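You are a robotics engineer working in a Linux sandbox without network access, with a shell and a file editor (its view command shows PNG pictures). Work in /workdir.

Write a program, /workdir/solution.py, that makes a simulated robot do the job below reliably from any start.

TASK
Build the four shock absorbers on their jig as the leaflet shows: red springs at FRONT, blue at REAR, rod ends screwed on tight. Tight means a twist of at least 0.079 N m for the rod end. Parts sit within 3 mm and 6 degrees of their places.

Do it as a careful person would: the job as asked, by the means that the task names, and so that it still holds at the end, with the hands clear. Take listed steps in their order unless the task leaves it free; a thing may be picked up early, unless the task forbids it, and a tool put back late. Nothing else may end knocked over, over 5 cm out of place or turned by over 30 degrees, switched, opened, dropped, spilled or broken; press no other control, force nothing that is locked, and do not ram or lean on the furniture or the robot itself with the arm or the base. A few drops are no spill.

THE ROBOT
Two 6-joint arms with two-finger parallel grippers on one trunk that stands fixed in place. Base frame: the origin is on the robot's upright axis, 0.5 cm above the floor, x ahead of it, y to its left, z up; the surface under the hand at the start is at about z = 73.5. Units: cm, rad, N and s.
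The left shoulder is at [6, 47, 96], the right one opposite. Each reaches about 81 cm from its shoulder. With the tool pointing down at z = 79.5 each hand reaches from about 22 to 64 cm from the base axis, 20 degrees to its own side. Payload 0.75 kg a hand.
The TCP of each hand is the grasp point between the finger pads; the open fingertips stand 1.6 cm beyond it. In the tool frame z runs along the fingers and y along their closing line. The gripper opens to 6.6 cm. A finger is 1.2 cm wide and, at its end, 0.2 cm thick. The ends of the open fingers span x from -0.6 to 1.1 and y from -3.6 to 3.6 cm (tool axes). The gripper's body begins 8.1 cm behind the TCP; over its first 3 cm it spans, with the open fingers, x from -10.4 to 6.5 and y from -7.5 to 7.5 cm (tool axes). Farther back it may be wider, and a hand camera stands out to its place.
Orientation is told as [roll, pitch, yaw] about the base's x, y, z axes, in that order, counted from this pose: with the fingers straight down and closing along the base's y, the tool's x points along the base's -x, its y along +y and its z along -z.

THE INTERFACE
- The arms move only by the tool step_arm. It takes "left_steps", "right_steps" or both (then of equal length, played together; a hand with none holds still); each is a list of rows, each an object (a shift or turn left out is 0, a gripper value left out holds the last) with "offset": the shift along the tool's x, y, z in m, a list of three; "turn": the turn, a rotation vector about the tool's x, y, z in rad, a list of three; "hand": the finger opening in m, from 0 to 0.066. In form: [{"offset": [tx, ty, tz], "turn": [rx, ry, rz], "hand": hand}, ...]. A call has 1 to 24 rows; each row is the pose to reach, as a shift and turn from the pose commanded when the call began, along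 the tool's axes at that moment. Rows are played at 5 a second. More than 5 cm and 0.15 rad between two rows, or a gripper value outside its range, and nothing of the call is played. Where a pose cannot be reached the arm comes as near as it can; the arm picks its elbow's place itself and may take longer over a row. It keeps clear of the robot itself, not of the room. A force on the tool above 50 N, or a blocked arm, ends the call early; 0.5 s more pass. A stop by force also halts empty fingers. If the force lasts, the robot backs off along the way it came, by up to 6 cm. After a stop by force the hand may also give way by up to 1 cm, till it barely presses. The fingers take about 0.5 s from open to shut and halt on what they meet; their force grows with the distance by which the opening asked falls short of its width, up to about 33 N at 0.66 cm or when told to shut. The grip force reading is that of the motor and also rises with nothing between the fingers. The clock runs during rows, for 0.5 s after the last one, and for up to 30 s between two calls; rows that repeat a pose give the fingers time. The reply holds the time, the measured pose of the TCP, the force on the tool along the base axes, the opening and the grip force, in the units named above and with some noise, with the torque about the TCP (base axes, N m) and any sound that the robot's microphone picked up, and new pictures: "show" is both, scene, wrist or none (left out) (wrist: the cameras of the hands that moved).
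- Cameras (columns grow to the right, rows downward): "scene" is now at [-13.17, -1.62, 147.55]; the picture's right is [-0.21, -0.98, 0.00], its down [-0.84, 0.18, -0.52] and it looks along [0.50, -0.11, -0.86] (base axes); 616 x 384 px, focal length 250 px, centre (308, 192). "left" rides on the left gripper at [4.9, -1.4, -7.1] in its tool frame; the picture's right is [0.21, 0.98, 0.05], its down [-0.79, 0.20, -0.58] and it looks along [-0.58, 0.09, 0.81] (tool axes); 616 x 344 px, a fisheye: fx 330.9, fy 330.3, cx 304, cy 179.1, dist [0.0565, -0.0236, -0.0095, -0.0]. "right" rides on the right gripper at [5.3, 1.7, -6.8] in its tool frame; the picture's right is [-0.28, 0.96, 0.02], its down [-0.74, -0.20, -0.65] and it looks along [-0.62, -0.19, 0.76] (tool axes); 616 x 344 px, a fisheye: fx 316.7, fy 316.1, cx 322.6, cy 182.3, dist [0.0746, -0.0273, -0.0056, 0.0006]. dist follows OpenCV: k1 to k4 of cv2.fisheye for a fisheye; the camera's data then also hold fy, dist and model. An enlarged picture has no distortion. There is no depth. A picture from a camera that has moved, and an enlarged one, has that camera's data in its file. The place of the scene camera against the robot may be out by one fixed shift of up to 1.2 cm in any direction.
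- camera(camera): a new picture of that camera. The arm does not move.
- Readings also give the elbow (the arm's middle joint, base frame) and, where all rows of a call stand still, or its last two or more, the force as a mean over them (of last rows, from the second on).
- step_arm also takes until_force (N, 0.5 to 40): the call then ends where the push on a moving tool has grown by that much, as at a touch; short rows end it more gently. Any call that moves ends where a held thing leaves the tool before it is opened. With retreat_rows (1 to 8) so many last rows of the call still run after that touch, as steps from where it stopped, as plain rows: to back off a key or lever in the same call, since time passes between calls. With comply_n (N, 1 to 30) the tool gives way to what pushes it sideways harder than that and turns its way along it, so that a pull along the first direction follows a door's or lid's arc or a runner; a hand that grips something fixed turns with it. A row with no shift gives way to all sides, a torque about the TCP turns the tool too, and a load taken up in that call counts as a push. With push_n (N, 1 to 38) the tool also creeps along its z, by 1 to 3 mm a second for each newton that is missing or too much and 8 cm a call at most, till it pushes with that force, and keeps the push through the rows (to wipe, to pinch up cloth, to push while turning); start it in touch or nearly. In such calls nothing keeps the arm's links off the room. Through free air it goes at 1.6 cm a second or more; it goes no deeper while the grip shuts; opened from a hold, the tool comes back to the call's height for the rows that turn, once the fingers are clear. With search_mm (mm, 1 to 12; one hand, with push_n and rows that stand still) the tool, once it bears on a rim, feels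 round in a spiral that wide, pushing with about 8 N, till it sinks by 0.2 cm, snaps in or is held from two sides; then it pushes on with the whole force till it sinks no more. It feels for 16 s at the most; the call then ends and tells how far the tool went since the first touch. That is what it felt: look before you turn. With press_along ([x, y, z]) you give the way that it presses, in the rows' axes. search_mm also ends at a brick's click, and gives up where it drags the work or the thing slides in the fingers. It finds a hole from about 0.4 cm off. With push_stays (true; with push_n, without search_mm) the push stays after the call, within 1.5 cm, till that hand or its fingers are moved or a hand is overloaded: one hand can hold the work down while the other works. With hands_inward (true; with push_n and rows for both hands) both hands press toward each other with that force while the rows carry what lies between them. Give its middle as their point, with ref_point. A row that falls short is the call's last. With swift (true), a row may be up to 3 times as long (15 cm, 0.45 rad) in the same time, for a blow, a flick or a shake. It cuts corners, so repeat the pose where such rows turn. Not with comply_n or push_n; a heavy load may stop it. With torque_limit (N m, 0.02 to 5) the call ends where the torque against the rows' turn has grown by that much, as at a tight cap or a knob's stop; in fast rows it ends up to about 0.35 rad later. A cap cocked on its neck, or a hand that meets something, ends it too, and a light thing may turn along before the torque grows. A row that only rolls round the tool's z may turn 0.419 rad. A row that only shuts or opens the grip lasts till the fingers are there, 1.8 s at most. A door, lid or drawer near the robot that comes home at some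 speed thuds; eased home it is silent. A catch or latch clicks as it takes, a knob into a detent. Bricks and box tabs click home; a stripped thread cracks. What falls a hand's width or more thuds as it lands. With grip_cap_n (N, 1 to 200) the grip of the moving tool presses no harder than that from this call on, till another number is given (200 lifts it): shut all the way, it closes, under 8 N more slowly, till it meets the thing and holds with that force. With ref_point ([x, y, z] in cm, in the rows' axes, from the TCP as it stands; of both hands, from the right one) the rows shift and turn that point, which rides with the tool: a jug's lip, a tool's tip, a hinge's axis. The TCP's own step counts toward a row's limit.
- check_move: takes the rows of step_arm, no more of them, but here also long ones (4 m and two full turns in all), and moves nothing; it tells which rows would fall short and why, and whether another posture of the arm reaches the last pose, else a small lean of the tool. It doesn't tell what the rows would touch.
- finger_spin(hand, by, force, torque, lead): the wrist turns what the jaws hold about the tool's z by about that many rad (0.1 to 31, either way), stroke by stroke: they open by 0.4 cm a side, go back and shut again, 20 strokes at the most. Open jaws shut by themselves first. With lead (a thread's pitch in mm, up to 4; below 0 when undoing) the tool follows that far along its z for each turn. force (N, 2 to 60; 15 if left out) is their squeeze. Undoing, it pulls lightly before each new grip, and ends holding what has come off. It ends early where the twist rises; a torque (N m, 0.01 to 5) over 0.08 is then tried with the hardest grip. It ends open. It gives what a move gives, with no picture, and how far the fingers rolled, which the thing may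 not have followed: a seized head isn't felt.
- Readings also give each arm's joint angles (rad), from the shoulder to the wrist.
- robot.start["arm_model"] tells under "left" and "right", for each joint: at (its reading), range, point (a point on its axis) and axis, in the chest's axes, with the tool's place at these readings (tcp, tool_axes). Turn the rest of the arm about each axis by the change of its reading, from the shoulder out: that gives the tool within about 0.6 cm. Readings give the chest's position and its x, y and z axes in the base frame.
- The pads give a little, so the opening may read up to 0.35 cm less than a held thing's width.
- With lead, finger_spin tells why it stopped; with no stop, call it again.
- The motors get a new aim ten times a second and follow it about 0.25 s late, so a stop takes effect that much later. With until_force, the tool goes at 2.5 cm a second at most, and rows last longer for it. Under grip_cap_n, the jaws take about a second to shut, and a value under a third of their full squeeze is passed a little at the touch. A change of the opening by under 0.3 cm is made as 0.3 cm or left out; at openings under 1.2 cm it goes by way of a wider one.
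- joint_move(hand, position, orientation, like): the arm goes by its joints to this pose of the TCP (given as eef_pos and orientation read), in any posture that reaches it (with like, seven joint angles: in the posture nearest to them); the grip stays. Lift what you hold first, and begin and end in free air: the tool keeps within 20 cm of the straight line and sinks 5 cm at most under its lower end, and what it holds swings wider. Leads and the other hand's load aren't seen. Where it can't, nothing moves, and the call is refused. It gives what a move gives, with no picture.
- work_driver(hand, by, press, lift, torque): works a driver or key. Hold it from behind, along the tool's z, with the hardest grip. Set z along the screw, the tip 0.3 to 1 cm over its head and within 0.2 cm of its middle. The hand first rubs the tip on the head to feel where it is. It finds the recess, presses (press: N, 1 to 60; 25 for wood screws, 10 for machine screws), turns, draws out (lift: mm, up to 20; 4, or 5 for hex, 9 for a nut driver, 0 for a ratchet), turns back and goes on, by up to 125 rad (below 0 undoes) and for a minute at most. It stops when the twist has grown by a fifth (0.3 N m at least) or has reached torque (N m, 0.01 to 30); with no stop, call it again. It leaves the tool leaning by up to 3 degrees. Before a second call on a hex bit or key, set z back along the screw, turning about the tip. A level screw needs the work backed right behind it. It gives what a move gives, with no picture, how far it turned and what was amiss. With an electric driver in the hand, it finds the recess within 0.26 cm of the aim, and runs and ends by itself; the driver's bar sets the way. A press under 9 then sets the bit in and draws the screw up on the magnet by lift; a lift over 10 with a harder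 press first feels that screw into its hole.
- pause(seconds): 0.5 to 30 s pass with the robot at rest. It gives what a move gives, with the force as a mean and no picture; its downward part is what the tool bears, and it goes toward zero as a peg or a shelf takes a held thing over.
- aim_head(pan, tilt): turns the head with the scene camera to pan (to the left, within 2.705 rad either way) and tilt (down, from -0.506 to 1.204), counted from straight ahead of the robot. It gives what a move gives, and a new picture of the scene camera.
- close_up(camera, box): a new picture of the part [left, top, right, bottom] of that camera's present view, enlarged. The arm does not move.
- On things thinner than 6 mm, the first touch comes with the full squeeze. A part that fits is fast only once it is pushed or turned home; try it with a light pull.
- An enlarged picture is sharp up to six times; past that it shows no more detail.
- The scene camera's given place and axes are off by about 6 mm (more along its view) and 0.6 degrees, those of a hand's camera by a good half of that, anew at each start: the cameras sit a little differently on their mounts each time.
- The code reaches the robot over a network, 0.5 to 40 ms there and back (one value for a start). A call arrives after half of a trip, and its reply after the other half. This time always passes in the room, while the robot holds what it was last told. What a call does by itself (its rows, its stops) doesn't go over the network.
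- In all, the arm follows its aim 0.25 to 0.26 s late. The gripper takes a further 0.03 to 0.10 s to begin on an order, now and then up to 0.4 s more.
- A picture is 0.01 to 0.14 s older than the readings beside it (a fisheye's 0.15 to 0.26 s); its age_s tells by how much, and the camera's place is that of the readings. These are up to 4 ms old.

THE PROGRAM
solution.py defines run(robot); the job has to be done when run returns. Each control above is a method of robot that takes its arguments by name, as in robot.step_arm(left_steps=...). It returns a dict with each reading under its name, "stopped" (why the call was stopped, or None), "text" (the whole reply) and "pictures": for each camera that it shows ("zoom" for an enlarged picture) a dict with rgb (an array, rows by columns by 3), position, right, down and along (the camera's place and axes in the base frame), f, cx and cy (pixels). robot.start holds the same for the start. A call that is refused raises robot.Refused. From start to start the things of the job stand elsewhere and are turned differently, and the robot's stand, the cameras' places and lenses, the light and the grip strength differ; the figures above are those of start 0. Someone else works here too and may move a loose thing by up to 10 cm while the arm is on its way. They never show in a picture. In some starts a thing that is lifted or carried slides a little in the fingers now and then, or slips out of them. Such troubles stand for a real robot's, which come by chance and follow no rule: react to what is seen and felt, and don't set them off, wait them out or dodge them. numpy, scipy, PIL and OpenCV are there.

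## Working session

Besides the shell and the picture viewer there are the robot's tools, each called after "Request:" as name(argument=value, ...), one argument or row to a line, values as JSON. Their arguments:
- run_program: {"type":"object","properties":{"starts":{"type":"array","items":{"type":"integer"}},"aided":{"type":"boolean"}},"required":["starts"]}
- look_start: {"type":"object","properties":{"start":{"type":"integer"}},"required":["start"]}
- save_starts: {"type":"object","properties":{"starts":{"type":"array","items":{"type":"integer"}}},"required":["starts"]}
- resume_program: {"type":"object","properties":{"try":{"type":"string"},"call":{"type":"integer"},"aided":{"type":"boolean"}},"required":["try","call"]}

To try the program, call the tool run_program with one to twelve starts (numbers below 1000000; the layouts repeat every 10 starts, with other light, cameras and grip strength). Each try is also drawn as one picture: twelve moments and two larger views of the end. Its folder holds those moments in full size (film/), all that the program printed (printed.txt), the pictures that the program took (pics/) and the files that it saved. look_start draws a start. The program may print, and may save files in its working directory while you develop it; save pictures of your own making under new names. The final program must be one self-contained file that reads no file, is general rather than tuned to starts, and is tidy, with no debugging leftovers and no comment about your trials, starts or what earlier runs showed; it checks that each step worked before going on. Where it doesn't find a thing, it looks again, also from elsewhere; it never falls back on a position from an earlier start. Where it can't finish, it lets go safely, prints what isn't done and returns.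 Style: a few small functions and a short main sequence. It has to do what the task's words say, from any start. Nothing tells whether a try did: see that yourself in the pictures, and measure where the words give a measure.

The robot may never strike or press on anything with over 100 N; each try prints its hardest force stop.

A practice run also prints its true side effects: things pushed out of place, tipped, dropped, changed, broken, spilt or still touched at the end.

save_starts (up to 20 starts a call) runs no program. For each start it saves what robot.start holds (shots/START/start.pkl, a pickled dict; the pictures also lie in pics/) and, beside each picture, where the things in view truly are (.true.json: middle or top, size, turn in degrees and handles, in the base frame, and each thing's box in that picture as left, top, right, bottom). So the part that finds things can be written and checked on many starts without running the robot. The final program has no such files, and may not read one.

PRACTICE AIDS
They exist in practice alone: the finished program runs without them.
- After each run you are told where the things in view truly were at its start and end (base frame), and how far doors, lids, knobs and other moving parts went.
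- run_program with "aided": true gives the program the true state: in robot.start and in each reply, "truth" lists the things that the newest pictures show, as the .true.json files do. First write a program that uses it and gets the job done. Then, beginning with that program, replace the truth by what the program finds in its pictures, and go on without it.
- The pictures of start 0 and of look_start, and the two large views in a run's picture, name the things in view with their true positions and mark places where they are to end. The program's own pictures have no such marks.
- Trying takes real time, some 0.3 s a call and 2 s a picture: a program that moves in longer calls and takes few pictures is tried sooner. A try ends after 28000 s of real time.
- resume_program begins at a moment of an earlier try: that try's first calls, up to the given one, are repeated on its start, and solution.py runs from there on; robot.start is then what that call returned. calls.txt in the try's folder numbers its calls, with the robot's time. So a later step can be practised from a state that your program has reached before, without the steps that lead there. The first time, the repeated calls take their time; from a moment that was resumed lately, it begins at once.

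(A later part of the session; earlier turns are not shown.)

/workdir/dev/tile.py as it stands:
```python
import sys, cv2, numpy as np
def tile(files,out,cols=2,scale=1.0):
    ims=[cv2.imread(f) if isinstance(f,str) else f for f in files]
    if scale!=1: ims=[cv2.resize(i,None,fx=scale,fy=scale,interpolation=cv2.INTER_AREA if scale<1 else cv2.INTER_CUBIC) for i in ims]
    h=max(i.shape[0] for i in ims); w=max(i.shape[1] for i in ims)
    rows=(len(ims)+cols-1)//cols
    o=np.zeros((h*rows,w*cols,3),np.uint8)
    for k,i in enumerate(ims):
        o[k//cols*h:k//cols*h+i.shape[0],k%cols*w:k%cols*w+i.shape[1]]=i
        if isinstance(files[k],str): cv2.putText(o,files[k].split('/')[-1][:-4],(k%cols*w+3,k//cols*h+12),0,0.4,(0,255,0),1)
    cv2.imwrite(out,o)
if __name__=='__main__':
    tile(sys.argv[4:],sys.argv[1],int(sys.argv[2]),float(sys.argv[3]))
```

```bash
cd /workdir && ls -la . src dev runs | head -120 && cat src/*.py
```

```text
.:
total 40
drwxr-xr-x  8 agent agent 4096 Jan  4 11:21 .
drwxr-xr-x 22 root  root  4096 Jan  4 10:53 ..
drwxr-xr-x  2 agent agent 4096 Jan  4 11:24 dev
drwxr-xr-x  2 agent agent 4096 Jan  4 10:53 pics
drwxr-xr-x 20 agent agent 4096 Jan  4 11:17 runs
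drwxr-xr-x 22 agent agent 4096 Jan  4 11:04 shots
-rw-r--r--  1 agent agent 7059 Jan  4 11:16 solution.py
drwxr-xr-x  2 agent agent 4096 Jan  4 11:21 src
drwxr-xr-x  3 agent agent 4096 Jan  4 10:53 start0

dev:
total 40528
drwxr-xr-x 2 agent agent     4096 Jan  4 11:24 .
drwxr-xr-x 8 agent agent     4096 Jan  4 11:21 ..
-rw-r--r-- 1 agent agent   493005 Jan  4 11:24 a.png
-rw-r--r-- 1 agent agent  1665960 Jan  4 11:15 b.png
-rw-r--r-- 1 agent agent     5536 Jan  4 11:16 base0.py
-rw-r--r-- 1 agent agent  2168196 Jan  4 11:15 c.png
-rw-r--r-- 1 agent agent      686 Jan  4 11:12 cal1.py
-rw-r--r-- 1 agent agent     2826 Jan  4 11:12 cal2.py
-rw-r--r-- 1 agent agent   677248 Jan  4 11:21 cal3.pkl
-rw-r--r-- 1 agent agent     1684 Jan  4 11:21 cal3.py
-rw-r--r-- 1 agent agent     1923 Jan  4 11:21 cal4.py
-rw-r--r-- 1 agent agent     1997 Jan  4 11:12 efit.py
-rw-r--r-- 1 agent agent     1849 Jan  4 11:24 fing.py
-rw-r--r-- 1 agent agent     3033 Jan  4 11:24 fing2.py
-rw-r--r-- 1 agent agent     1455 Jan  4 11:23 fr.py
-rw-r--r-- 1 agent agent     1093 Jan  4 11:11 kin.py
-rw-r--r-- 1 agent agent     3112 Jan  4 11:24 lib.py
-rw-r--r-- 1 agent agent  2063825 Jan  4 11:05 m1.png
-rw-r--r-- 1 agent agent  1371772 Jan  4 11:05 m2.png
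-rw-r--r-- 1 agent agent     1052 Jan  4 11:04 mont.py
-rw-r--r-- 1 agent agent     1157 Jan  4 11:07 ortho.py
-rw-r--r-- 1 agent agent 32974428 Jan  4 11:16 parts0.pkl
-rw-r--r-- 1 agent agent      257 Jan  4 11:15 show.py
-rw-r--r-- 1 agent agent      759 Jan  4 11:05 tile.py

runs:
total 80
drwxr-xr-x 20 agent agent 4096 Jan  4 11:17 .
drwxr-xr-x  8 agent agent 4096 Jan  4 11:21 ..
drwxr-xr-x  3 agent agent 4096 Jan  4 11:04 002_start1
drwxr-xr-x  4 agent agent 4096 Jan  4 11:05 003_start0
drwxr-xr-x  4 agent agent 4096 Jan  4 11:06 004_start0
drwxr-xr-x  4 agent agent 4096 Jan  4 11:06 004_start1
drwxr-xr-x  4 agent agent 4096 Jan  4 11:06 004_start2
drwxr-xr-x  4 agent agent 4096 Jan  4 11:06 004_start3
drwxr-xr-x  4 agent agent 4096 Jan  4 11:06 004_start4
drwxr-xr-x  4 agent agent 4096 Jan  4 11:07 004_start5
drwxr-xr-x  4 agent agent 4096 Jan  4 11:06 004_start6
drwxr-xr-x  4 agent agent 4096 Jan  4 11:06 004_start7
drwxr-xr-x  4 agent agent 4096 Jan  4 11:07 004_start8
drwxr-xr-x  4 agent agent 4096 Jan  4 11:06 004_start9
drwxr-xr-x  4 agent agent 4096 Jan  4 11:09 005_start0
drwxr-xr-x  4 agent agent 4096 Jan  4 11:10 006_start0
drwxr-xr-x  4 agent agent 4096 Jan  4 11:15 007_start0
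drwxr-xr-x  4 agent agent 4096 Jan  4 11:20 008_start0
drwxr-xr-x  4 agent agent 4096 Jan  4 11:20 008_start3
drwxr-xr-x  4 agent agent 4096 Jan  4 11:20 008_start4

src:
total 24
drwxr-xr-x 2 agent agent 4096 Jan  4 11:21 .
drwxr-xr-x 8 agent agent 4096 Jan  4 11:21 ..
-rw-r--r-- 1 agent agent 1861 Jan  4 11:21 10_geometry.py
-rw-r--r-- 1 agent agent 2461 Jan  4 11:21 20_shapes.py
-rw-r--r-- 1 agent agent 6542 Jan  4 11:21 30_vision.py
"""Builds four shock absorbers on their jig with two soft arms, guided by the cameras.

Lengths are in cm, angles in rad, poses are 4 x 4 matrices in the base frame.
"""
import itertools

import cv2
import numpy as np
from numpy.linalg import inv, norm
from scipy.optimize import least_squares
from scipy.spatial.transform import Rotation

# ---------------------------------------------------------------- geometry

UP = np.array([0.0, 0.0, 1.0])
FINGERS_DOWN = np.diag([-1.0, 1.0, -1.0])


def pose(position=(0, 0, 0), rotation=None):
    result = np.eye(4)
    result[:3, 3] = position
    if rotation is not None:
        result[:3, :3] = rotation
    return result


def rot(vector):
    return cv2.Rodrigues(np.asarray(vector, float))[0]


def rotvec(matrix):
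    return Rotation.from_matrix(matrix[:3, :3]).as_rotvec()


def rot_y(angle):
    return rot([0, angle, 0])


def rot_z(angle):
    return rot([0, 0, angle])


def unit(vectors):
    return vectors / (norm(vectors, axis=-1, keepdims=True) + 1e-12)


def wrap(angle, period=2 * np.pi):
    return (angle + period / 2) % period - period / 2


def heading(vector):
    return np.arctan2(vector[1], vector[0])


def tilt(frame):
    return np.arccos(np.clip(frame[2, 2], -1, 1))


def apply(frame, points):
    return np.asarray(points, float) @ frame[:3, :3].T + frame[:3, 3]


def moved(frame, shift=(0, 0, 0), turn=(0, 0, 0), about=None):
    """The frame turned about a point (its origin by default) and shifted, along the base axes."""
    about = frame[:3, 3] if about is None else about
    rotation = rot(turn)
    return pose(about - rotation @ about + shift, rotation) @ frame


def grid(*axes):
    return np.stack(np.meshgrid(*axes, indexing="ij"), -1).reshape(-1, len(axes))


def span(half, step):
    count = int(np.ceil(half / step))
    return np.arange(-count, count + 1) * step


# ---------------------------------------------------------------- shapes
# An edge sample is a point, a tangent and the signed radius by which the edge is rounded.

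def line(start, end, count, radius=0.0):
    start, end = np.array(start, float), np.array(end, float)
    points = np.linspace(start, end, count + 2)[1:-1]
    return np.vstack([np.c_[points, np.tile([*unit(end - start), side], (count, 1))]
                      for side in {radius, -radius}])


def circle(radius, height, count):
    angles = np.arange(count) * 2 * np.pi / count
    cos, sin, zero = np.cos(angles), np.sin(angles), np.zeros(count)
    return np.c_[radius * cos, radius * sin, zero + height, -sin, cos, zero, zero]


def rectangle(xs, ys, height, density):
    corners = np.array([(xs[i], ys[j], height) for i, j in ((0, 0), (1, 0), (1, 1), (0, 1), (0, 0))])
    return np.vstack([line(a, b, int(density * norm(b - a)) + 2) for a, b in zip(corners, corners[1:])])


def block_edges(half, height, radius, count):
    """Edges of a rounded block on the z axis."""
    corners = grid(*[[radius - h, h - radius] for h in half]) + height * UP
    return np.vstack([line(a, b, count, radius) for a, b in itertools.combinations(corners, 2)
                      if np.count_nonzero(a != b) == 1])


def block(half, centre, radius=0.0):
    """Inside test of a rounded block."""
    core = np.array(half) - radius
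    return lambda p: norm(np.maximum(np.abs(p - centre) - core, 0), axis=-1) <= radius


def turned(profile, bore=0.0):
    """Inside test of a turned part; the profile lists (height, radius) from the bottom up."""
    heights, radii = np.array(profile).T

    def inside(p):
        radius = np.hypot(p[..., 0], p[..., 1])
        return (radius >= bore) & (radius < np.interp(p[..., 2], heights, radii, 0, 0))
    return inside


class Thing:
    """A shape at a pose and scale."""

    def __init__(self, shape, frame, scale):
        self.shape, self.pose, self.scale = shape, frame, scale

    def at(self, frame):
        return Thing(self.shape, frame, self.scale)

    def point(self, height):
        return apply(self.pose, height * self.scale * UP)

    def contains(self, points):
        local = apply(inv(self.pose), points) / self.scale
        return np.any([inside(local) for inside in self.shape.solids], axis=0)


class Shape:
    def __init__(self, name, edges, solids):
        self.name, self.edges, self.solids = name, np.vstack(edges), solids


# ---------------------------------------------------------------- pictures

RAY_STEPS = np.r_[np.geomspace(0.06, 1.5, 14), np.arange(1.8, 12, 0.4)]


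class View:
    """An enlarged picture and the pose of its camera."""

    def __init__(self, picture, camera):
        self.camera = camera
        self.focal, self.centre = picture["f"], np.array([picture["cx"], picture["cy"]])
        self.rgb = picture["rgb"]
        self.size = np.array(self.rgb.shape[1::-1])
        self.image = cv2.GaussianBlur(20 * np.sqrt(self.rgb.astype(np.float32) + 10), (0, 0), 0.9)
        self.noise = max(np.median(norm(self.image[::3, 2:] - self.image[::3, :-2], axis=2)), 0.8)
        self.maps = {}

    def project(self, points):
        local = (points - self.camera[:3, 3]) @ self.camera[:3, :3]
        return local[..., :2] / np.maximum(local[..., 2:], 0.01) * self.focal + self.centre

    def shows(self, pixels):
        return np.all((pixels > 3) & (pixels < self.size - 4), axis=-1)

    def on_level(self, pixels, height):
        """The points at that height which these pixels show."""
        rays = np.c_[(np.atleast_2d(pixels) - self.centre) / self.focal, np.ones(np.size(pixels) // 2)]
        rays = rays @ self.camera[:3, :3].T
        return self.camera[:3, 3] + rays * (height - self.camera[2, 3]) / rays[:, 2:]

    def hidden(self, points, things):
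        rays = points[:, None] + RAY_STEPS[:, None] * unit(self.camera[:3, 3] - points)[:, None]
        return np.any([thing.contains(rays).any(1) for thing in things], axis=0)

    def outline(self, thing, others=()):
        """Points and tangents of the thing's edges that no solid hides."""
        edges = thing.shape.edges
        points = apply(thing.pose, edges[:, :3] * thing.scale)
        tangents, radius = edges[:, 3:6] @ thing.pose[:3, :3].T, edges[:, 6:] * thing.scale
        toward = self.camera[:3, 3] - points
        toward -= tangents * np.sum(toward * tangents, 1, keepdims=True)
        ratio = np.clip(radius / norm(toward, axis=1, keepdims=True), -1, 1)
        points += radius * (np.cross(tangents, unit(toward)) * np.sqrt(1 - ratio ** 2) + unit(toward) * ratio)
        keep = (np.abs(ratio[:, 0]) < 1) & ~self.hidden(points, [thing, *others])
        return points[keep], tangents[keep]

    def normals(self, points, tangents):
        along = unit(self.project(points + 0.01 * tangents) - self.project(points))
        return along[:, ::-1] * [-1, 1]

    def edge_maps(self, slack):
        """For eight directions, how surely an edge lies within some pixels."""
        if slack not in self.maps:
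            dx, dy = (cv2.Sobel(self.image, -1, *order) / (4 * self.noise) for order in ((1, 0), (0, 1)))
            xx, yy, xy = (np.einsum("ijk,ijk->ij", a, b) for a, b in ((dx, dx), (dy, dy), (dx, dy)))
            strength, direction = (xx + yy) / (xx + yy + 16), np.arctan2(2 * xy, xx - yy)
            disc = cv2.getStructuringElement(cv2.MORPH_ELLIPSE, (2 * slack + 1,) * 2)
            maps = [strength * np.maximum(2 * np.cos(direction - k * np.pi / 4) - 1, 0) for k in range(8)]
            maps = np.array([cv2.GaussianBlur(cv2.dilate(m, disc), (0, 0), 0.7 * slack) for m in maps])
            self.maps[slack] = np.pad(maps - 0.5 * maps.mean(0), ((0, 0), (1, 1), (1, 1)))
        return self.maps[slack]

    def scan(self, thing, shifts, slack, others=(), samples=120):
        """How well the thing's outline meets the picture's edges at each of the shifts."""
        points, tangents = self.outline(thing, others)
        if not len(points):
            return np.zeros(len(shifts))
        chosen = np.linspace(0, len(points) - 1, min(samples, len(points))).astype(int)
        bins = np.round(heading(self.normals(points[chosen], tangents[chosen]).T) * 8 / np.pi).astype(int) % 8
        maps, total = self.edge_maps(slack), 0
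        for point, direction in zip(points[chosen], bins):
            u, v = np.clip(self.project(point + shifts) + 1.5, 0, self.size + 1).astype(int).T
            total = total + maps[direction, v, u]
        return total / len(chosen)

    def crossings(self, pixels, normals, reach):
        """Offsets and weights of the picture's edges along the normals."""
        steps = np.arange(-reach - 2, reach + 3)
        lines = (pixels[:, None] + steps[:, None] * normals[:, None]).astype(np.float32)
        colours = cv2.remap(self.image, lines, None, cv2.INTER_LINEAR, borderMode=cv2.BORDER_REPLICATE)
        slope = norm(colours[:, 2:] - colours[:, :-2], axis=2) / self.noise
        before, peak, after = slope[:, :-2], slope[:, 1:-1], slope[:, 2:]
        offsets = steps[2:-2] + np.clip(0.5 * (before - after) / np.minimum(before - 2 * peak + after, -1e-6), -1, 1)
        return offsets, (peak > before) * (peak >= after) * peak ** 4 / (peak ** 4 + 3.5 ** 4)

    def fit(self, thing, others=(), reach=6.0, sigma=(1, 1, 1, 0.1, 0.1, 0.1), centre=None):
        """The thing moved so that its outline lies on the picture's edges, and the share that does.

        sigma tells how far it may be shifted and turned, reach how many pixels it may be off."""
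        centre = thing.pose[:3, 3] if centre is None else centre
        prior, change, fitted = np.diag(1 / np.square(sigma)), np.zeros(6), thing
        for width in np.geomspace(reach, 0.8, 2 + int(np.log2(reach))):
            points, tangents = self.outline(fitted, others)
            inside = self.shows(self.project(points))
            if inside.sum() < 12:
                return thing, 0.0
            points, normals = points[inside], self.normals(points[inside], tangents[inside])
            pixels = self.project(points)
            offsets, strength = self.crossings(pixels, normals, int(3 * width) + 1)
            slope = np.array([np.sum((self.project(points + 1e-3 * axis) - pixels) * normals, 1)
                              for axis in np.eye(3)]).T / 1e-3
            jacobian, step = np.c_[slope, np.cross(points - centre - change[:3], slope)], np.zeros(6)
            for _ in range(12):
                match = strength * np.exp(-0.5 * ((offsets - (jacobian @ step)[:, None]) / width) ** 2)
                weights = match / (match.sum(1, keepdims=True) + 0.3) / width ** 2
                step = np.linalg.solve(jacobian.T * weights.sum(1) @ jacobian + prior,
                                       jacobian.T @ np.sum(weights * offsets, 1) - prior @ change)
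            change += step
            fitted = thing.at(moved(thing.pose, change[:3], change[3:], centre))
        return fitted, match.max(1).mean()
```

```bash
cd /workdir && cat dev/base0.py dev/lib.py
```

```text
import numpy as np, pickle, time, cv2
from scipy.spatial.transform import Rotation as Rot
R0=np.diag([-1.,1,-1])
def pose(p,R):
    T=np.eye(4);T[:3,:3]=R;T[:3,3]=p;return T
def rpy2R(o): return Rot.from_euler('xyz',o).as_matrix()@R0
def R2rpy(R): return Rot.from_matrix(R@R0).as_euler('xyz')
LOG=[]
class Arm:
    def __init__(s,robot,side):
        s.r=robot;s.side=side;s.last=robot.start;s.cmd=s.read()
    def read(s,r=None):
        r=r or s.last
        return pose(r[s.side+'_eef_pos'],rpy2R(r[s.side+'_orientation']))
    def log(s,tag):
        r=s.last
        LOG.append(dict(tag=tag,side=s.side,cmd=s.cmd.copy(),T=s.read(),q=r[s.side+'_joint angles'],f=r[s.side+'_force'],tq=r[s.side+'_ft_torque'],w=r[s.side+'_width'],g=r[s.side+'_grip_force'],t=r['clock'],stopped=r['stopped'],text=r['text']))
    def jump(s,p,o,tag='jump'):
        s.last=s.r.joint_move(hand=s.side,position=[float(v) for v in p],orientation=[float(v) for v in o]); s.cmd=pose(p,rpy2R(o)); s.log(tag)
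    def row(s,T,hand=None):
        D=np.linalg.inv(s.cmd)@T
        r={'offset':(D[:3,3]/100).tolist(),'turn':Rot.from_matrix(D[:3,:3]).as_rotvec().tolist()}
        if hand is not None: r['hand']=hand/100
        return r
    def go(s,T,step=3,hand=None,hold=0,tag='go',**kw):
        rv=Rot.from_matrix(s.cmd[:3,:3].T@T[:3,:3]).as_rotvec(); d=T[:3,3]-s.cmd[:3,3]
        n=max(1,int(np.ceil(max(np.linalg.norm(d)/step,np.linalg.norm(rv)/0.14))))
        P=[pose(s.cmd[:3,3]+d*k/n,s.cmd[:3,:3]@Rot.from_rotvec(rv*k/n).as_matrix()) for k in range(1,n+1)]+[T]*hold
        for i in range(0,len(P),24):
            s.last=s.r.step_arm(**{s.side+'_steps':[s.row(X,hand) for X in P[i:i+24]]},**kw); s.cmd=P[i:i+24][-1].copy()
            if s.last['stopped']: print('STOP',s.last['stopped']); break
        s.log(tag); return s.last
    def shift(s,d,**kw):
        T=s.cmd.copy();T[:3,3]+=d;return s.go(T,**kw)
def proj(p,P):
    d=np.array(P,float)-p['position']; x,y,z=d@p['right'],d@p['down'],d@p['along']
    if 'dist' in p:
        r=np.hypot(x,y); th=np.arctan2(r,z); k=p['dist']; td=th*(1+k[0]*th**2+k[1]*th**4+k[2]*th**6+k[3]*th**8)
        return np.stack([p['cx']+p['f']*td*x/r,p['cy']+p['fy']*td*y/r],-1)
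    return np.stack([p['cx']+p['f']*x/z,p['cy']+p['f']*y/z],-1)
PICS=[]
def snap(robot,cam,tag=''):
    r=robot.camera(camera=cam); p=r['pictures'][cam]; p['tag']=tag; p['cam']=cam; p['nlog']=len(LOG); PICS.append(p); return p
def zoom(robot,cam,p,P,k,tag=''):
    u,v=proj(p,P); H,W=p['rgb'].shape[:2]; w,h=W/k,H/k
    u=np.clip(u,w/2,W-w/2);v=np.clip(v,h/2,H-h/2)
    r=robot.close_up(camera=cam,box=[float(u-w/2),float(v-h/2),float(u+w/2),float(v+h/2)]); z=r['pictures']['zoom']; z['tag']=tag; z['cam']=cam;z['nlog']=len(LOG); z['truth']=r.get('truth'); PICS.append(z); return z
def save(): pickle.dump((LOG,PICS),open('log.pkl','wb'))
def run(robot):
    t0=time.time()
    try: main(robot)
    finally:
        save(); print('real time',round(time.time()-t0))
def lean(head,tilt):
    """tool whose +x side faces 'head' azimuth, leaning back toward it by tilt"""
    return Rot.from_euler('ZY',[head+np.pi,-tilt]).as_matrix()@R0
def camnow(robot,A):
    c=dict(robot.start['pictures'][A.side]); M=A.read()@np.linalg.inv(A.read(robot.start))
    c['position']=M[:3,:3]@c['position']+M[:3,3]
    for k in ('right','down','along'): c[k]=M[:3,:3]@c[k]
    return c
def wz(robot,A,P,w,tag=''):
    u,v=proj(camnow(robot,A),P); u=np.clip(u,w/2,616-w/2); v=np.clip(v,w/2,344-w/2)
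    r=robot.close_up(camera=A.side,box=[u-w/2,v-w/2,u+w/2,v+w/2]); z=r['pictures']['zoom']; z['cam']=A.side; z['nlog']=len(LOG); z['tag']=tag; z['T']=A.read(); z['w']=A.last[A.side+'_width']; z['truth']=r.get('truth'); PICS.append(z); return z
def settle(A,T,n=3):
    for i in range(n):
        A.shift(T[:3,3]-A.read()[:3,3],hold=1)
def Rz(a): c,s=np.cos(a),np.sin(a); return np.array([[c,-s,0],[s,c,0],[0,0,1]])
def Ry(a): c,s=np.cos(a),np.sin(a); return np.array([[c,0,s],[0,1,0],[-s,0,c]])
class K:
    def __init__(s,start,side):
        m=start['arm_model'][side]; P=np.array(m['point']); n=np.linalg.norm
        s.sh=P[1]+[0,0,96]; s.L=[n(P[3]-P[1]),n(P[5]-P[3]),n(m['tcp']-P[5])]; s.sg=1 if side=='right' else -1
    def mine(s,q): q=np.array(q)[[0,1,3,4,5,6]]; return q*[s.sg,1,1,s.sg,1,s.sg]+[0,.19595,-.19595,0,0,0]
    def fk(s,q):
        u=Rz(q[0])@Ry(q[1]); f=u@Ry(q[2]); R=f@Rz(q[3])@Ry(q[4])@Rz(q[5])
        return pose(s.sh+s.L[0]*u[:,2]+s.L[1]*f[:,2]+s.L[2]*R[:,2],R)
    def ik(s,T):
        w=T[:3,3]-s.L[2]*T[:3,2]-s.sh; a,b=s.L[:2]; c=(w@w-a*a-b*b)/(2*a*b)
        if abs(c)>1: return None
        q2=np.arccos(c); q0=np.arctan2(w[1],w[0]); q1=np.arctan2(np.hypot(w[0],w[1]),w[2])-np.arctan2(b*np.sin(q2),a+b*c)
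        M=(Rz(q0)@Ry(q1+q2)).T@T[:3,:3]
        return np.array([q0,q1,q2,np.arctan2(M[1,2],M[0,2]),np.arccos(np.clip(M[2,2],-1,1)),np.arctan2(M[2,1],-M[2,0])])
def goq(A,q,tag='q',hold=2,slow=1,hand=None):
    q0=A.K.ik(A.cmd); ts=np.linspace(0,1,30); Ts=[A.K.fk(q0+(q-q0)*t) for t in ts]
    n=max(max(np.linalg.norm(a[:3,3]-b[:3,3])/4.5,Rot.from_matrix(a[:3,:3].T@b[:3,:3]).magnitude()/0.14) for a,b in zip(Ts,Ts[1:]))*29
    n=max(int(np.ceil(n*1.6*slow)),3); P=[A.K.fk(q0+(q-q0)*(1-np.cos(np.pi*k/n))/2) for k in range(1,n+1)]; P+=[P[-1]]*hold
    for i in range(0,len(P),24):
        A.last=A.r.step_arm(**{A.side+'_steps':[A.row(X,hand) for X in P[i:i+24]]}); A.cmd=P[i:i+24][-1].copy()
        if A.last['stopped'] or 'reach' in A.last['text']: print('STOP',A.last['stopped'],A.last['text'][:200])
    A.log(tag)
import glob,sys,pickle,time
for f in sorted(glob.glob('/workdir/src/[0-8]*.py')): exec(compile(open(f).read(),f,'exec'))
from tile import tile
np.set_printoptions(precision=3,suppress=True,linewidth=200)
def camT(p): return pose(p['position'],Rotation.from_matrix(np.c_[p['right'],p['down'],p['along']]).as_matrix())
def draw(v,things,others=(),gain=1.4,crop=None,k=1,col=(0,255,0)):
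    im=np.clip(v.rgb[:,:,::-1]*gain,0,255).astype(np.uint8).copy()
    U=np.vstack([v.project(v.outline(t,[o for o in others if o is not t])[0]) for t in things]) if things else np.zeros((0,2))
    if crop and len(U):
        c=np.clip((U.min(0)+U.max(0))/2,crop/2,v.size-crop/2); o=(c-crop/2).astype(int); im=im[o[1]:o[1]+crop,o[0]:o[0]+crop]; U=U-o
    if k!=1: im=cv2.resize(im,None,fx=k,fy=k,interpolation=cv2.INTER_CUBIC if k>1 else cv2.INTER_AREA); U=(U+.5)*k-.5
    im=im.copy()
    for u in U:
        if 0<=u[0]<im.shape[1]-1 and 0<=u[1]<im.shape[0]-1: im[int(u[1]+.5),int(u[0]+.5)]=col
    return im
def outline_all(v,thing):
    edges = thing.shape.edges
    points = apply(thing.pose, edges[:, :3] * thing.scale)
    tangents, radius = edges[:, 3:6] @ thing.pose[:3, :3].T, edges[:, 6:] * thing.scale
    toward = v.camera[:3, 3] - points
    toward -= tangents * np.sum(toward * tangents, 1, keepdims=True)
    ratio = np.clip(radius / norm(toward, axis=1, keepdims=True), -1, 1)
    points += radius * (np.cross(tangents, unit(toward)) * np.sqrt(1 - ratio ** 2) + unit(toward) * ratio)
    return points,tangents
def shapefit(build,g,free,obs,widths=(6,4,2.5,1.5,1,1),extra=None,sig=None,gsig=0.3):
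    """obs: list of dict(v,T,s,arg,others)"""
    g=np.array(g,float); free=list(free); nf=len(free); g0=g.copy()
    for w in widths:
        A=[];b=[]
        for i,o in enumerate(obs):
            v=o['v']; t=Thing(build(g,o.get('arg')),o['T'],o['s']); P,Tn=outline_all(v,t)
            keep=v.shows(v.project(P))&~v.hidden(P,[t,*o.get('others',())]); P=P[keep]; N=v.normals(P,Tn[keep]); U=v.project(P)
            off,st=v.crossings(U,N,int(3*w)+1); m=st*np.exp(-.5*(off/w)**2); j=m.argmax(1); k=np.arange(len(j)); d=off[k,j]; wt=np.sqrt(m[k,j]/(1+(d/(0.4*w))**2))/(0.4*w)
            sl=np.array([np.sum((v.project(P+1e-3*a)-U)*N,1) for a in np.eye(3)]).T/1e-3
            J=np.zeros((len(P),nf+6*len(obs))); J[:,nf+6*i:nf+6*i+6]=np.c_[sl,np.cross(P-o['T'][:3,3],sl)]
            for c,f in enumerate(free):
                g2=g.copy(); g2[f]+=1e-4; P2=outline_all(v,Thing(build(g2,o.get('arg')),o['T'],o['s']))[0][keep]; J[:,c]=np.sum((P2-P)*sl,1)/1e-4
            A.append(J*wt[:,None]); b.append(d*wt); o['q']=m[k,j].mean(); o['res']=np.median(abs(d[m[k,j]>.3]))
            Z=np.zeros((6,J.shape[1])); Z[:,nf+6*i:nf+6*i+6]=np.diag(1/np.array(sig or [1,1,1,.1,.1,.1])); A.append(Z); b.append(np.zeros(6))
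        Z=np.zeros((nf,J.shape[1])); Z[:,:nf]=np.eye(nf)/gsig; A.append(Z); b.append((g0-g)[free]/gsig)
        x=np.linalg.lstsq(np.vstack(A),np.concatenate(b),rcond=None)[0]; g[free]+=x[:nf]
        for i,o in enumerate(obs): o['T']=moved(o['T'],x[nf+6*i:nf+6*i+3],x[nf+6*i+3:nf+6*i+6])
    return g
```

```bash
cd /workdir && cat dev/cal3.py dev/cal4.py dev/fing2.py dev/tile.py dev/show.py dev/ortho.py dev/fr.py
```

```text
from lib import *
import base0
k=1/1.05
JIG=Shape('jig',[rectangle((-4.636*k,3.655*k),(-14.813*k,14.813*k),0,2),rectangle((-4*k,-2.412*k),(1.789*k,12.1*k),0,3),rectangle((-4*k,-2.412*k),(-12.1*k,-1.789*k),0,3)],[block((1,1,1),(0,0,-2))])
def label_blobs(v):
    r,g,b=np.moveaxis(cv2.GaussianBlur(v.rgb,(0,0),1).astype(float)+3,2,0); out=[]
    for m in ((r>1.8*g)&(r>1.8*b)&(g<1.3*b),(b>1.5*r)):
        m=cv2.morphologyEx(m.astype(np.uint8),cv2.MORPH_CLOSE,np.ones((7,7)))
        cs=cv2.findContours(m,cv2.RETR_EXTERNAL,cv2.CHAIN_APPROX_NONE)[0]
        c=max(cs,key=lambda c:cv2.boundingRect(c)[2]); out.append(v.on_level(cv2.minAreaRect(c)[0],74.5)[0])
    return out
if __name__=='__main__':
  res={}
  for s in (0,3,4):
    LOG,PICS=pickle.load(open(f'../runs/008_start{s}/log.pkl','rb'))
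    v=View(PICS[0],camT(PICS[0])); a,b=label_blobs(v); sc=norm(a-b)/(13.889*k); Rj=rot_z(heading(a-b)-np.pi/2)
    J=Thing(JIG,pose((a+b)/2+Rj[:,0]*3.2*k*sc,Rj),sc); J,q=v.fit(J,sigma=(1,1,1,.001,.001,.1)); print(s,J.pose[:3,3],sc,q)
    out=[];t0=time.time()
    for p in PICS:
        if p['tag']!='cal': continue
        v=View(p,camT(p)); d=J.pose[:3,3]-v.camera[:3,3]; D=norm(d)
        ax=np.linalg.svd(d[None])[2]; sh=grid([0],span(.15*D,D*0.01),span(.15*D,D*0.01))@ax
        C=[]
        for r in (-.08,-.04,0,.04,.08):
            t=J.at(moved(J.pose,turn=unit(d)*r)); S=v.scan(t,sh,5); C.append(v.fit(t.at(moved(t.pose,sh[S.argmax()])),reach=12))
        t,q=max(C,key=lambda c:c[1]); out.append((p['cam'],p['nlog'],camT(p),inv(t.pose)@v.camera,q))
    print(np.round([o[-1] for o in out],2),time.time()-t0); res[s]=(J.pose,sc,out,LOG)
  pickle.dump(res,open('cal3.pkl','wb'))
from lib import *
import base0
res=pickle.load(open('cal3.pkl','rb'))
def tw(x): return pose(x[:3],rot(x[3:6]))
def grav(K,q):
    # horizontal lever arms
    T=K.fk(q); r=np.array([np.cos(q[0]),np.sin(q[0]),0]); e=np.sin(q[1]); f=np.sin(q[1]+q[2]); h=T[:3,2]@r
    F=base0.Rz(q[0])@base0.Ry(q[1]+q[2]); tq=np.cross(T[:3,2],-UP)
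    return np.array([0,1.3*e+f+0.2*h,f+0.2*h,tq@F[:,2],tq@(F@base0.Rz(q[3]))[:,1],0])
for s,(J,sc,out,LOG) in res.items():
    st=pickle.load(open(f'../shots/{s}/start.pkl','rb')); Ks={a:base0.K(st,a) for a in ('left','right')}
    D=[(a,Ks[a].ik(LOG[n-1]['T']),C,LOG[n-1]['tag']) for a,n,Cr,C,q in out if q>0.6]
    X={a:inv(pose(st[a+'_eef_pos'],base0.rpy2R(st[a+'_orientation'])))@camT(st['pictures'][a]) for a in Ks}
    for mode in (0,1,2):
        def f(x,raw=False):
            Jw=moved(J,x[:3],[0,0,x[3]]); r=[]
            for a,q,C,tag in D:
                y=x[5:29] if a=='left' else x[29:]
                M=Ks[a].fk(q+y[:6]+y[12:18]*grav(Ks[a],q)*(mode>0)+y[18:24]*(q-[0,.8,1,0,1.3,0])*(mode>1))@X[a]@tw(y[6:12]); Cw=Jw@pose(C[:3,3]*(1+x[4]),C[:3,:3])
                E=M@inv(Cw); c=(Cw@inv(X[a]))[:3,3]; r.append(np.r_[(apply(E,c)-c)*10,np.degrees(rotvec(E))*4])
            if raw: return np.array(r)
            return np.r_[np.ravel(r),x[5:]*np.tile(np.r_[[10]*6,[2]*3,[100]*3,[10]*12],2)]
        r=least_squares(f,np.zeros(53),loss='soft_l1',max_nfev=30); r=least_squares(f,r.x,loss='cauchy',max_nfev=30); x=r.x; e=f(x,True)
        print('start',s,'mode',mode,'median err mm,deg/4',np.median(abs(e),0),'jig',J[:3,3]+x[:3],'scale',sc*(1+x[4]))
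        if mode:
          for y in (x[5:29],x[29:]): print('   off',np.degrees(y[:6]).round(2),'cam',y[6:9].round(2),np.degrees(y[9:12]).round(2),'grav',np.degrees(y[13:17]).round(2),'gain',y[18:24] if mode>1 else '')
    for i,d in enumerate(D[:-1]):
        if d[3]=='fwd' and s==3: print('  backlash',(e[i]-e[i+1]).round(2))
from lib import *
def build(g,w):
    xa,xb,yi,yo,zt, xai,xao,xbi,xbo,yi2,yoa,yob, wx,wz,wa,wb,dx,dz,gain,dx2,dy2=g; E=[]; zb=-1.4
    for s in (1,-1):
        c=lambda x,y,z:[x+s*dx+s*dx2*(zt-z),s*(w*gain/2+y),z+s*dz]
        tip=[c(xa,yi,zt),c(xb,yi,zt),c(xb,yo,zt),c(xa,yo,zt)]; back=[c(xai,yi2,zb),c(xbi,yi2,zb),c(xbo,yob,zb),c(xao,yoa,zb)]
        E+=[line(a,b,20) for a,b in zip(tip,back)]+[line(tip[0],tip[1],14),line(tip[1],tip[2],3)]
        ap=c(wx,yi+(yi2-yi)*(zt-wz)/(zt-zb),wz); E+=[line(ap,c(wa,yi2,zb),10),line(ap,c(wb,yi2,zb),10)]
    def inside(p):
        t=(zt-p[...,2])/(zt-zb); y=abs(p[...,1])-w/2; x=p[...,0]; m=0.03
        a=yi+t*(yi2-yi); b=yo+t*(min(yoa,yob)-yo); u=(y-a)/(b-a+1e-9)
        return (t>0)&(t<2)&(y>a+m)&(y<b-m)&(x>xa+t*(xai+u*(xao-xai)-xa)+m)&(x<xb+t*(xbi+u*(xbo-xbi)-xb)-m)
    return Shape('f',E,[inside])
g=[-0.2,0.85,-0.1,0.07,1.6, -1.3,-1.3,1.5,1.5,0.22,1.3,1.3, 0.2,-0.1,-0.3,0.5,0,0,1,0,0]; g[:16]=[-0.156,0.85,-0.012,0.159,1.6,-1.203,-1.3,1.433,1.459,0.281,1.448,1.434,0.24,-0.185,-0.188,0.473]
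obs=[]
for s in (0,3,4):
    LOG,PICS=pickle.load(open(f'../runs/008_start{s}/log.pkl','rb'))
    for p in PICS:
        if p['tag']=='own' and p['w']>2:
            v=View(p,inv(p['T'])@camT(p)); t=Thing(build(g,p['w']),pose(),1)
            sh=grid(span(.8,.05),span(.8,.05),span(.8,.2))@v.camera[:3,:3].T; t=t.at(pose(sh[v.scan(t,sh,3).argmax()]))
            t,q=v.fit(t,sigma=(1,1,1,.003,.003,.003)); obs.append(dict(v=v,T=t.pose,s=1,arg=p['w'],id=(s,p['cam'])))

free=[0,2,3,5,7,8,9,11,12,13,14,15,16,17,19]; g=np.array(g)
g=shapefit(build,g,free,obs,widths=(4,3,2,1.5),sig=[1,1,1,.002,.002,.002])
ids=sorted(set(o['id'] for o in obs)); M=[]
for o in obs:
    v=o['v']; t=Thing(build(g,o['arg']),o['T'],1); P,Tn=outline_all(v,t); keep=v.shows(v.project(P))&~v.hidden(P,[t]); N=v.normals(P,Tn); U=v.project(P)
    off,st=v.crossings(U,N,4); m=st*np.exp(-.5*(off/1.5)**2); j=m.argmax(1); k=np.arange(len(j)); keep&=m[k,j]>.3; M.append((keep,N[keep],(U+N*off[k,j][:,None])[keep]))
X0=np.array([[o['T'][:3,3] for o in obs if o['id']==i][0] for i in ids]); nf=len(free)
def f(x):
    gg=g.copy(); gg[free]+=x[:nf]; y=x[nf:].reshape(-1,6); r=[y[:,3:].ravel()/0.004]; S={}
    for o,(keep,N,U) in zip(obs,M):
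        i=ids.index(o['id']); w=round(o['arg'],1); S[w]=S.get(w) or build(gg,w); r.append(np.sum((o['v'].project(outline_all(o['v'],Thing(S[w],pose(X0[i]+y[i,:3],rot(y[i,3:])),1))[0][keep])-U)*N,1))
    return np.concatenate(r)
r=least_squares(f,np.zeros(nf+6*len(ids)),loss='soft_l1',f_scale=.3,max_nfev=12); g[free]+=r.x[:nf]; y=r.x[nf:].reshape(-1,6); print(list(g.round(3).tolist()),np.median(abs(r.fun)))
for i,n in enumerate(ids):
    T=pose(X0[i]+y[i,:3],rot(y[i,3:])); O=[o for o in obs if o['id']==n]; C=O[0]['v'].camera; E=inv(C)@inv(T)@C
    print(n,E[:3,3].round(2),np.degrees(rotvec(E)).round(2),'tool',(inv(T)@C-C)[:3,3].round(2),[(o['v'].fit(Thing(build(g,o['arg']),pose(T[:3,3]),1),sigma=(1,1,1,.002,.002,.002))[0].point(1.6)-apply(T,UP*1.6)).round(2) for o in O])
import sys, cv2, numpy as np
def tile(files,out,cols=2,scale=1.0):
    ims=[cv2.imread(f) if isinstance(f,str) else f for f in files]
    if scale!=1: ims=[cv2.resize(i,None,fx=scale,fy=scale,interpolation=cv2.INTER_AREA if scale<1 else cv2.INTER_CUBIC) for i in ims]
    h=max(i.shape[0] for i in ims); w=max(i.shape[1] for i in ims)
    rows=(len(ims)+cols-1)//cols
    o=np.zeros((h*rows,w*cols,3),np.uint8)
    for k,i in enumerate(ims):
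        o[k//cols*h:k//cols*h+i.shape[0],k%cols*w:k%cols*w+i.shape[1]]=i
        if isinstance(files[k],str): cv2.putText(o,files[k].split('/')[-1][:-4],(k%cols*w+3,k//cols*h+12),0,0.4,(0,255,0),1)
    cv2.imwrite(out,o)
if __name__=='__main__':
    tile(sys.argv[4:],sys.argv[1],int(sys.argv[2]),float(sys.argv[3]))
import sys,glob,pickle,numpy as np
from tile import tile
def load(d=None):
    d=sorted(glob.glob('/workdir/runs/'+(d or '')+'*'))[-1]; return pickle.load(open(d+'/log.pkl','rb'))
def br(p,g=1.5): return np.clip(p['rgb'][:,:,::-1]*g,0,255).astype(np.uint8)
import pickle, numpy as np, cv2
def ortho(pics,z,x0,x1,y0,y1,res):
    xs=np.arange(x1,x0,-1/res); ys=np.arange(y1,y0,-1/res)
    X,Y=np.meshgrid(xs,ys,indexing='ij'); P=np.dstack([X,Y,np.full_like(X,z)])
    out=np.zeros(X.shape+(3,),np.uint8); best=np.zeros(X.shape)
    for p in pics:
        d=P-p['position']; zz=d@p['along']
        u=(p['cx']+p['f']*(d@p['right'])/zz).astype(np.float32); v=(p['cy']+p['f']*(d@p['down'])/zz).astype(np.float32)
        h,w=p['rgb'].shape[:2]
        m=np.minimum(np.minimum(u,w-1-u),np.minimum(v,h-1-v))
        im=cv2.remap(p['rgb'],u,v,cv2.INTER_LINEAR)
        k=m>best; out[k]=im[k]; best[k]=m[k]
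    return out
if __name__=='__main__':
    from tile import tile
    ims=[]
    for s in range(10):
        S=pickle.load(open(f'runs/004_start{s}/survey.pkl','rb'))
        z=[t for t in S[0][1] if 'spring' in t['name']][0]['foot_top_z'][0]
        o=ortho([p for p,t in S[1:]],z,22,76,-68,15,12)[:,:,::-1].copy()
        o=np.clip(o*(110/np.median(o[o>0])),0,255).astype(np.uint8)
        cv2.putText(o,str(s),(5,20),0,0.7,(0,0,255),2); ims.append(o)
    tile(ims[1:5],'dev/a.png',2); tile(ims[5:],'dev/b.png',2)
from lib import *
import base0
for s in (0,3,4):
    LOG,PICS=pickle.load(open(f'../runs/008_start{s}/log.pkl','rb'))
    st=pickle.load(open(f'../shots/{s}/start.pkl','rb'))
    for a in ('left','right'):
        K=base0.K(st,a); L=[l for l in LOG if l['side']==a]; rows=[]
        for p,l in zip(L,L[1:]):
            if l['tag'] not in('fwd','back'): continue
            qc=K.ik(l['cmd']); q=K.mine(l['q']); d=np.sign(qc-K.ik(p['cmd']))
            T=K.fk(q); r=np.array([np.cos(q[0]),np.sin(q[0]),0]); F=base0.Rz(q[0])@base0.Ry(q[1]+q[2]); tq=np.cross(T[:3,2],-UP)
            rows.append((1000*(q-qc),d,[np.sin(q[1]),np.sin(q[1]+q[2]),T[:3,2]@r,tq@F[:,2],tq@(F@base0.Rz(q[3]))[:,1]]))
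        E,D,G=(np.array(x) for x in zip(*rows)); o=[]
        for j in range(6):
            g={1:G[:,0]+0.6*G[:,1]+0.15*G[:,2],2:G[:,1]+0.25*G[:,2],3:G[:,3],4:G[:,4]}.get(j)
            A=np.c_[np.ones(len(E)),D[:,j]] if g is None else np.c_[np.ones(len(E)),D[:,j],g,abs(g)*D[:,j]]
            c=np.linalg.lstsq(A,E[:,j],rcond=None)[0]; o.append('%s ±%.1f'%(' '.join('%.1f'%x for x in c),np.std(A@c-E[:,j])))
        print(s,a[0],' | '.join(o))
print(G.min(0),G.max(0))
LOG,PICS=pickle.load(open(f'../runs/008_start3/log.pkl','rb'))
P=[p for p in PICS if p['tag']=='own']; print([p['w'] for p in P],[(l['w'],l['g']) for l in LOG if l['tag']=='w'])
tile([np.clip(255*(P[i]['rgb'][:,:,::-1]/255.)**.6,0,255).astype(np.uint8) for i in (0,2,4,5,7,9)],'a.png',3,0.6)
```

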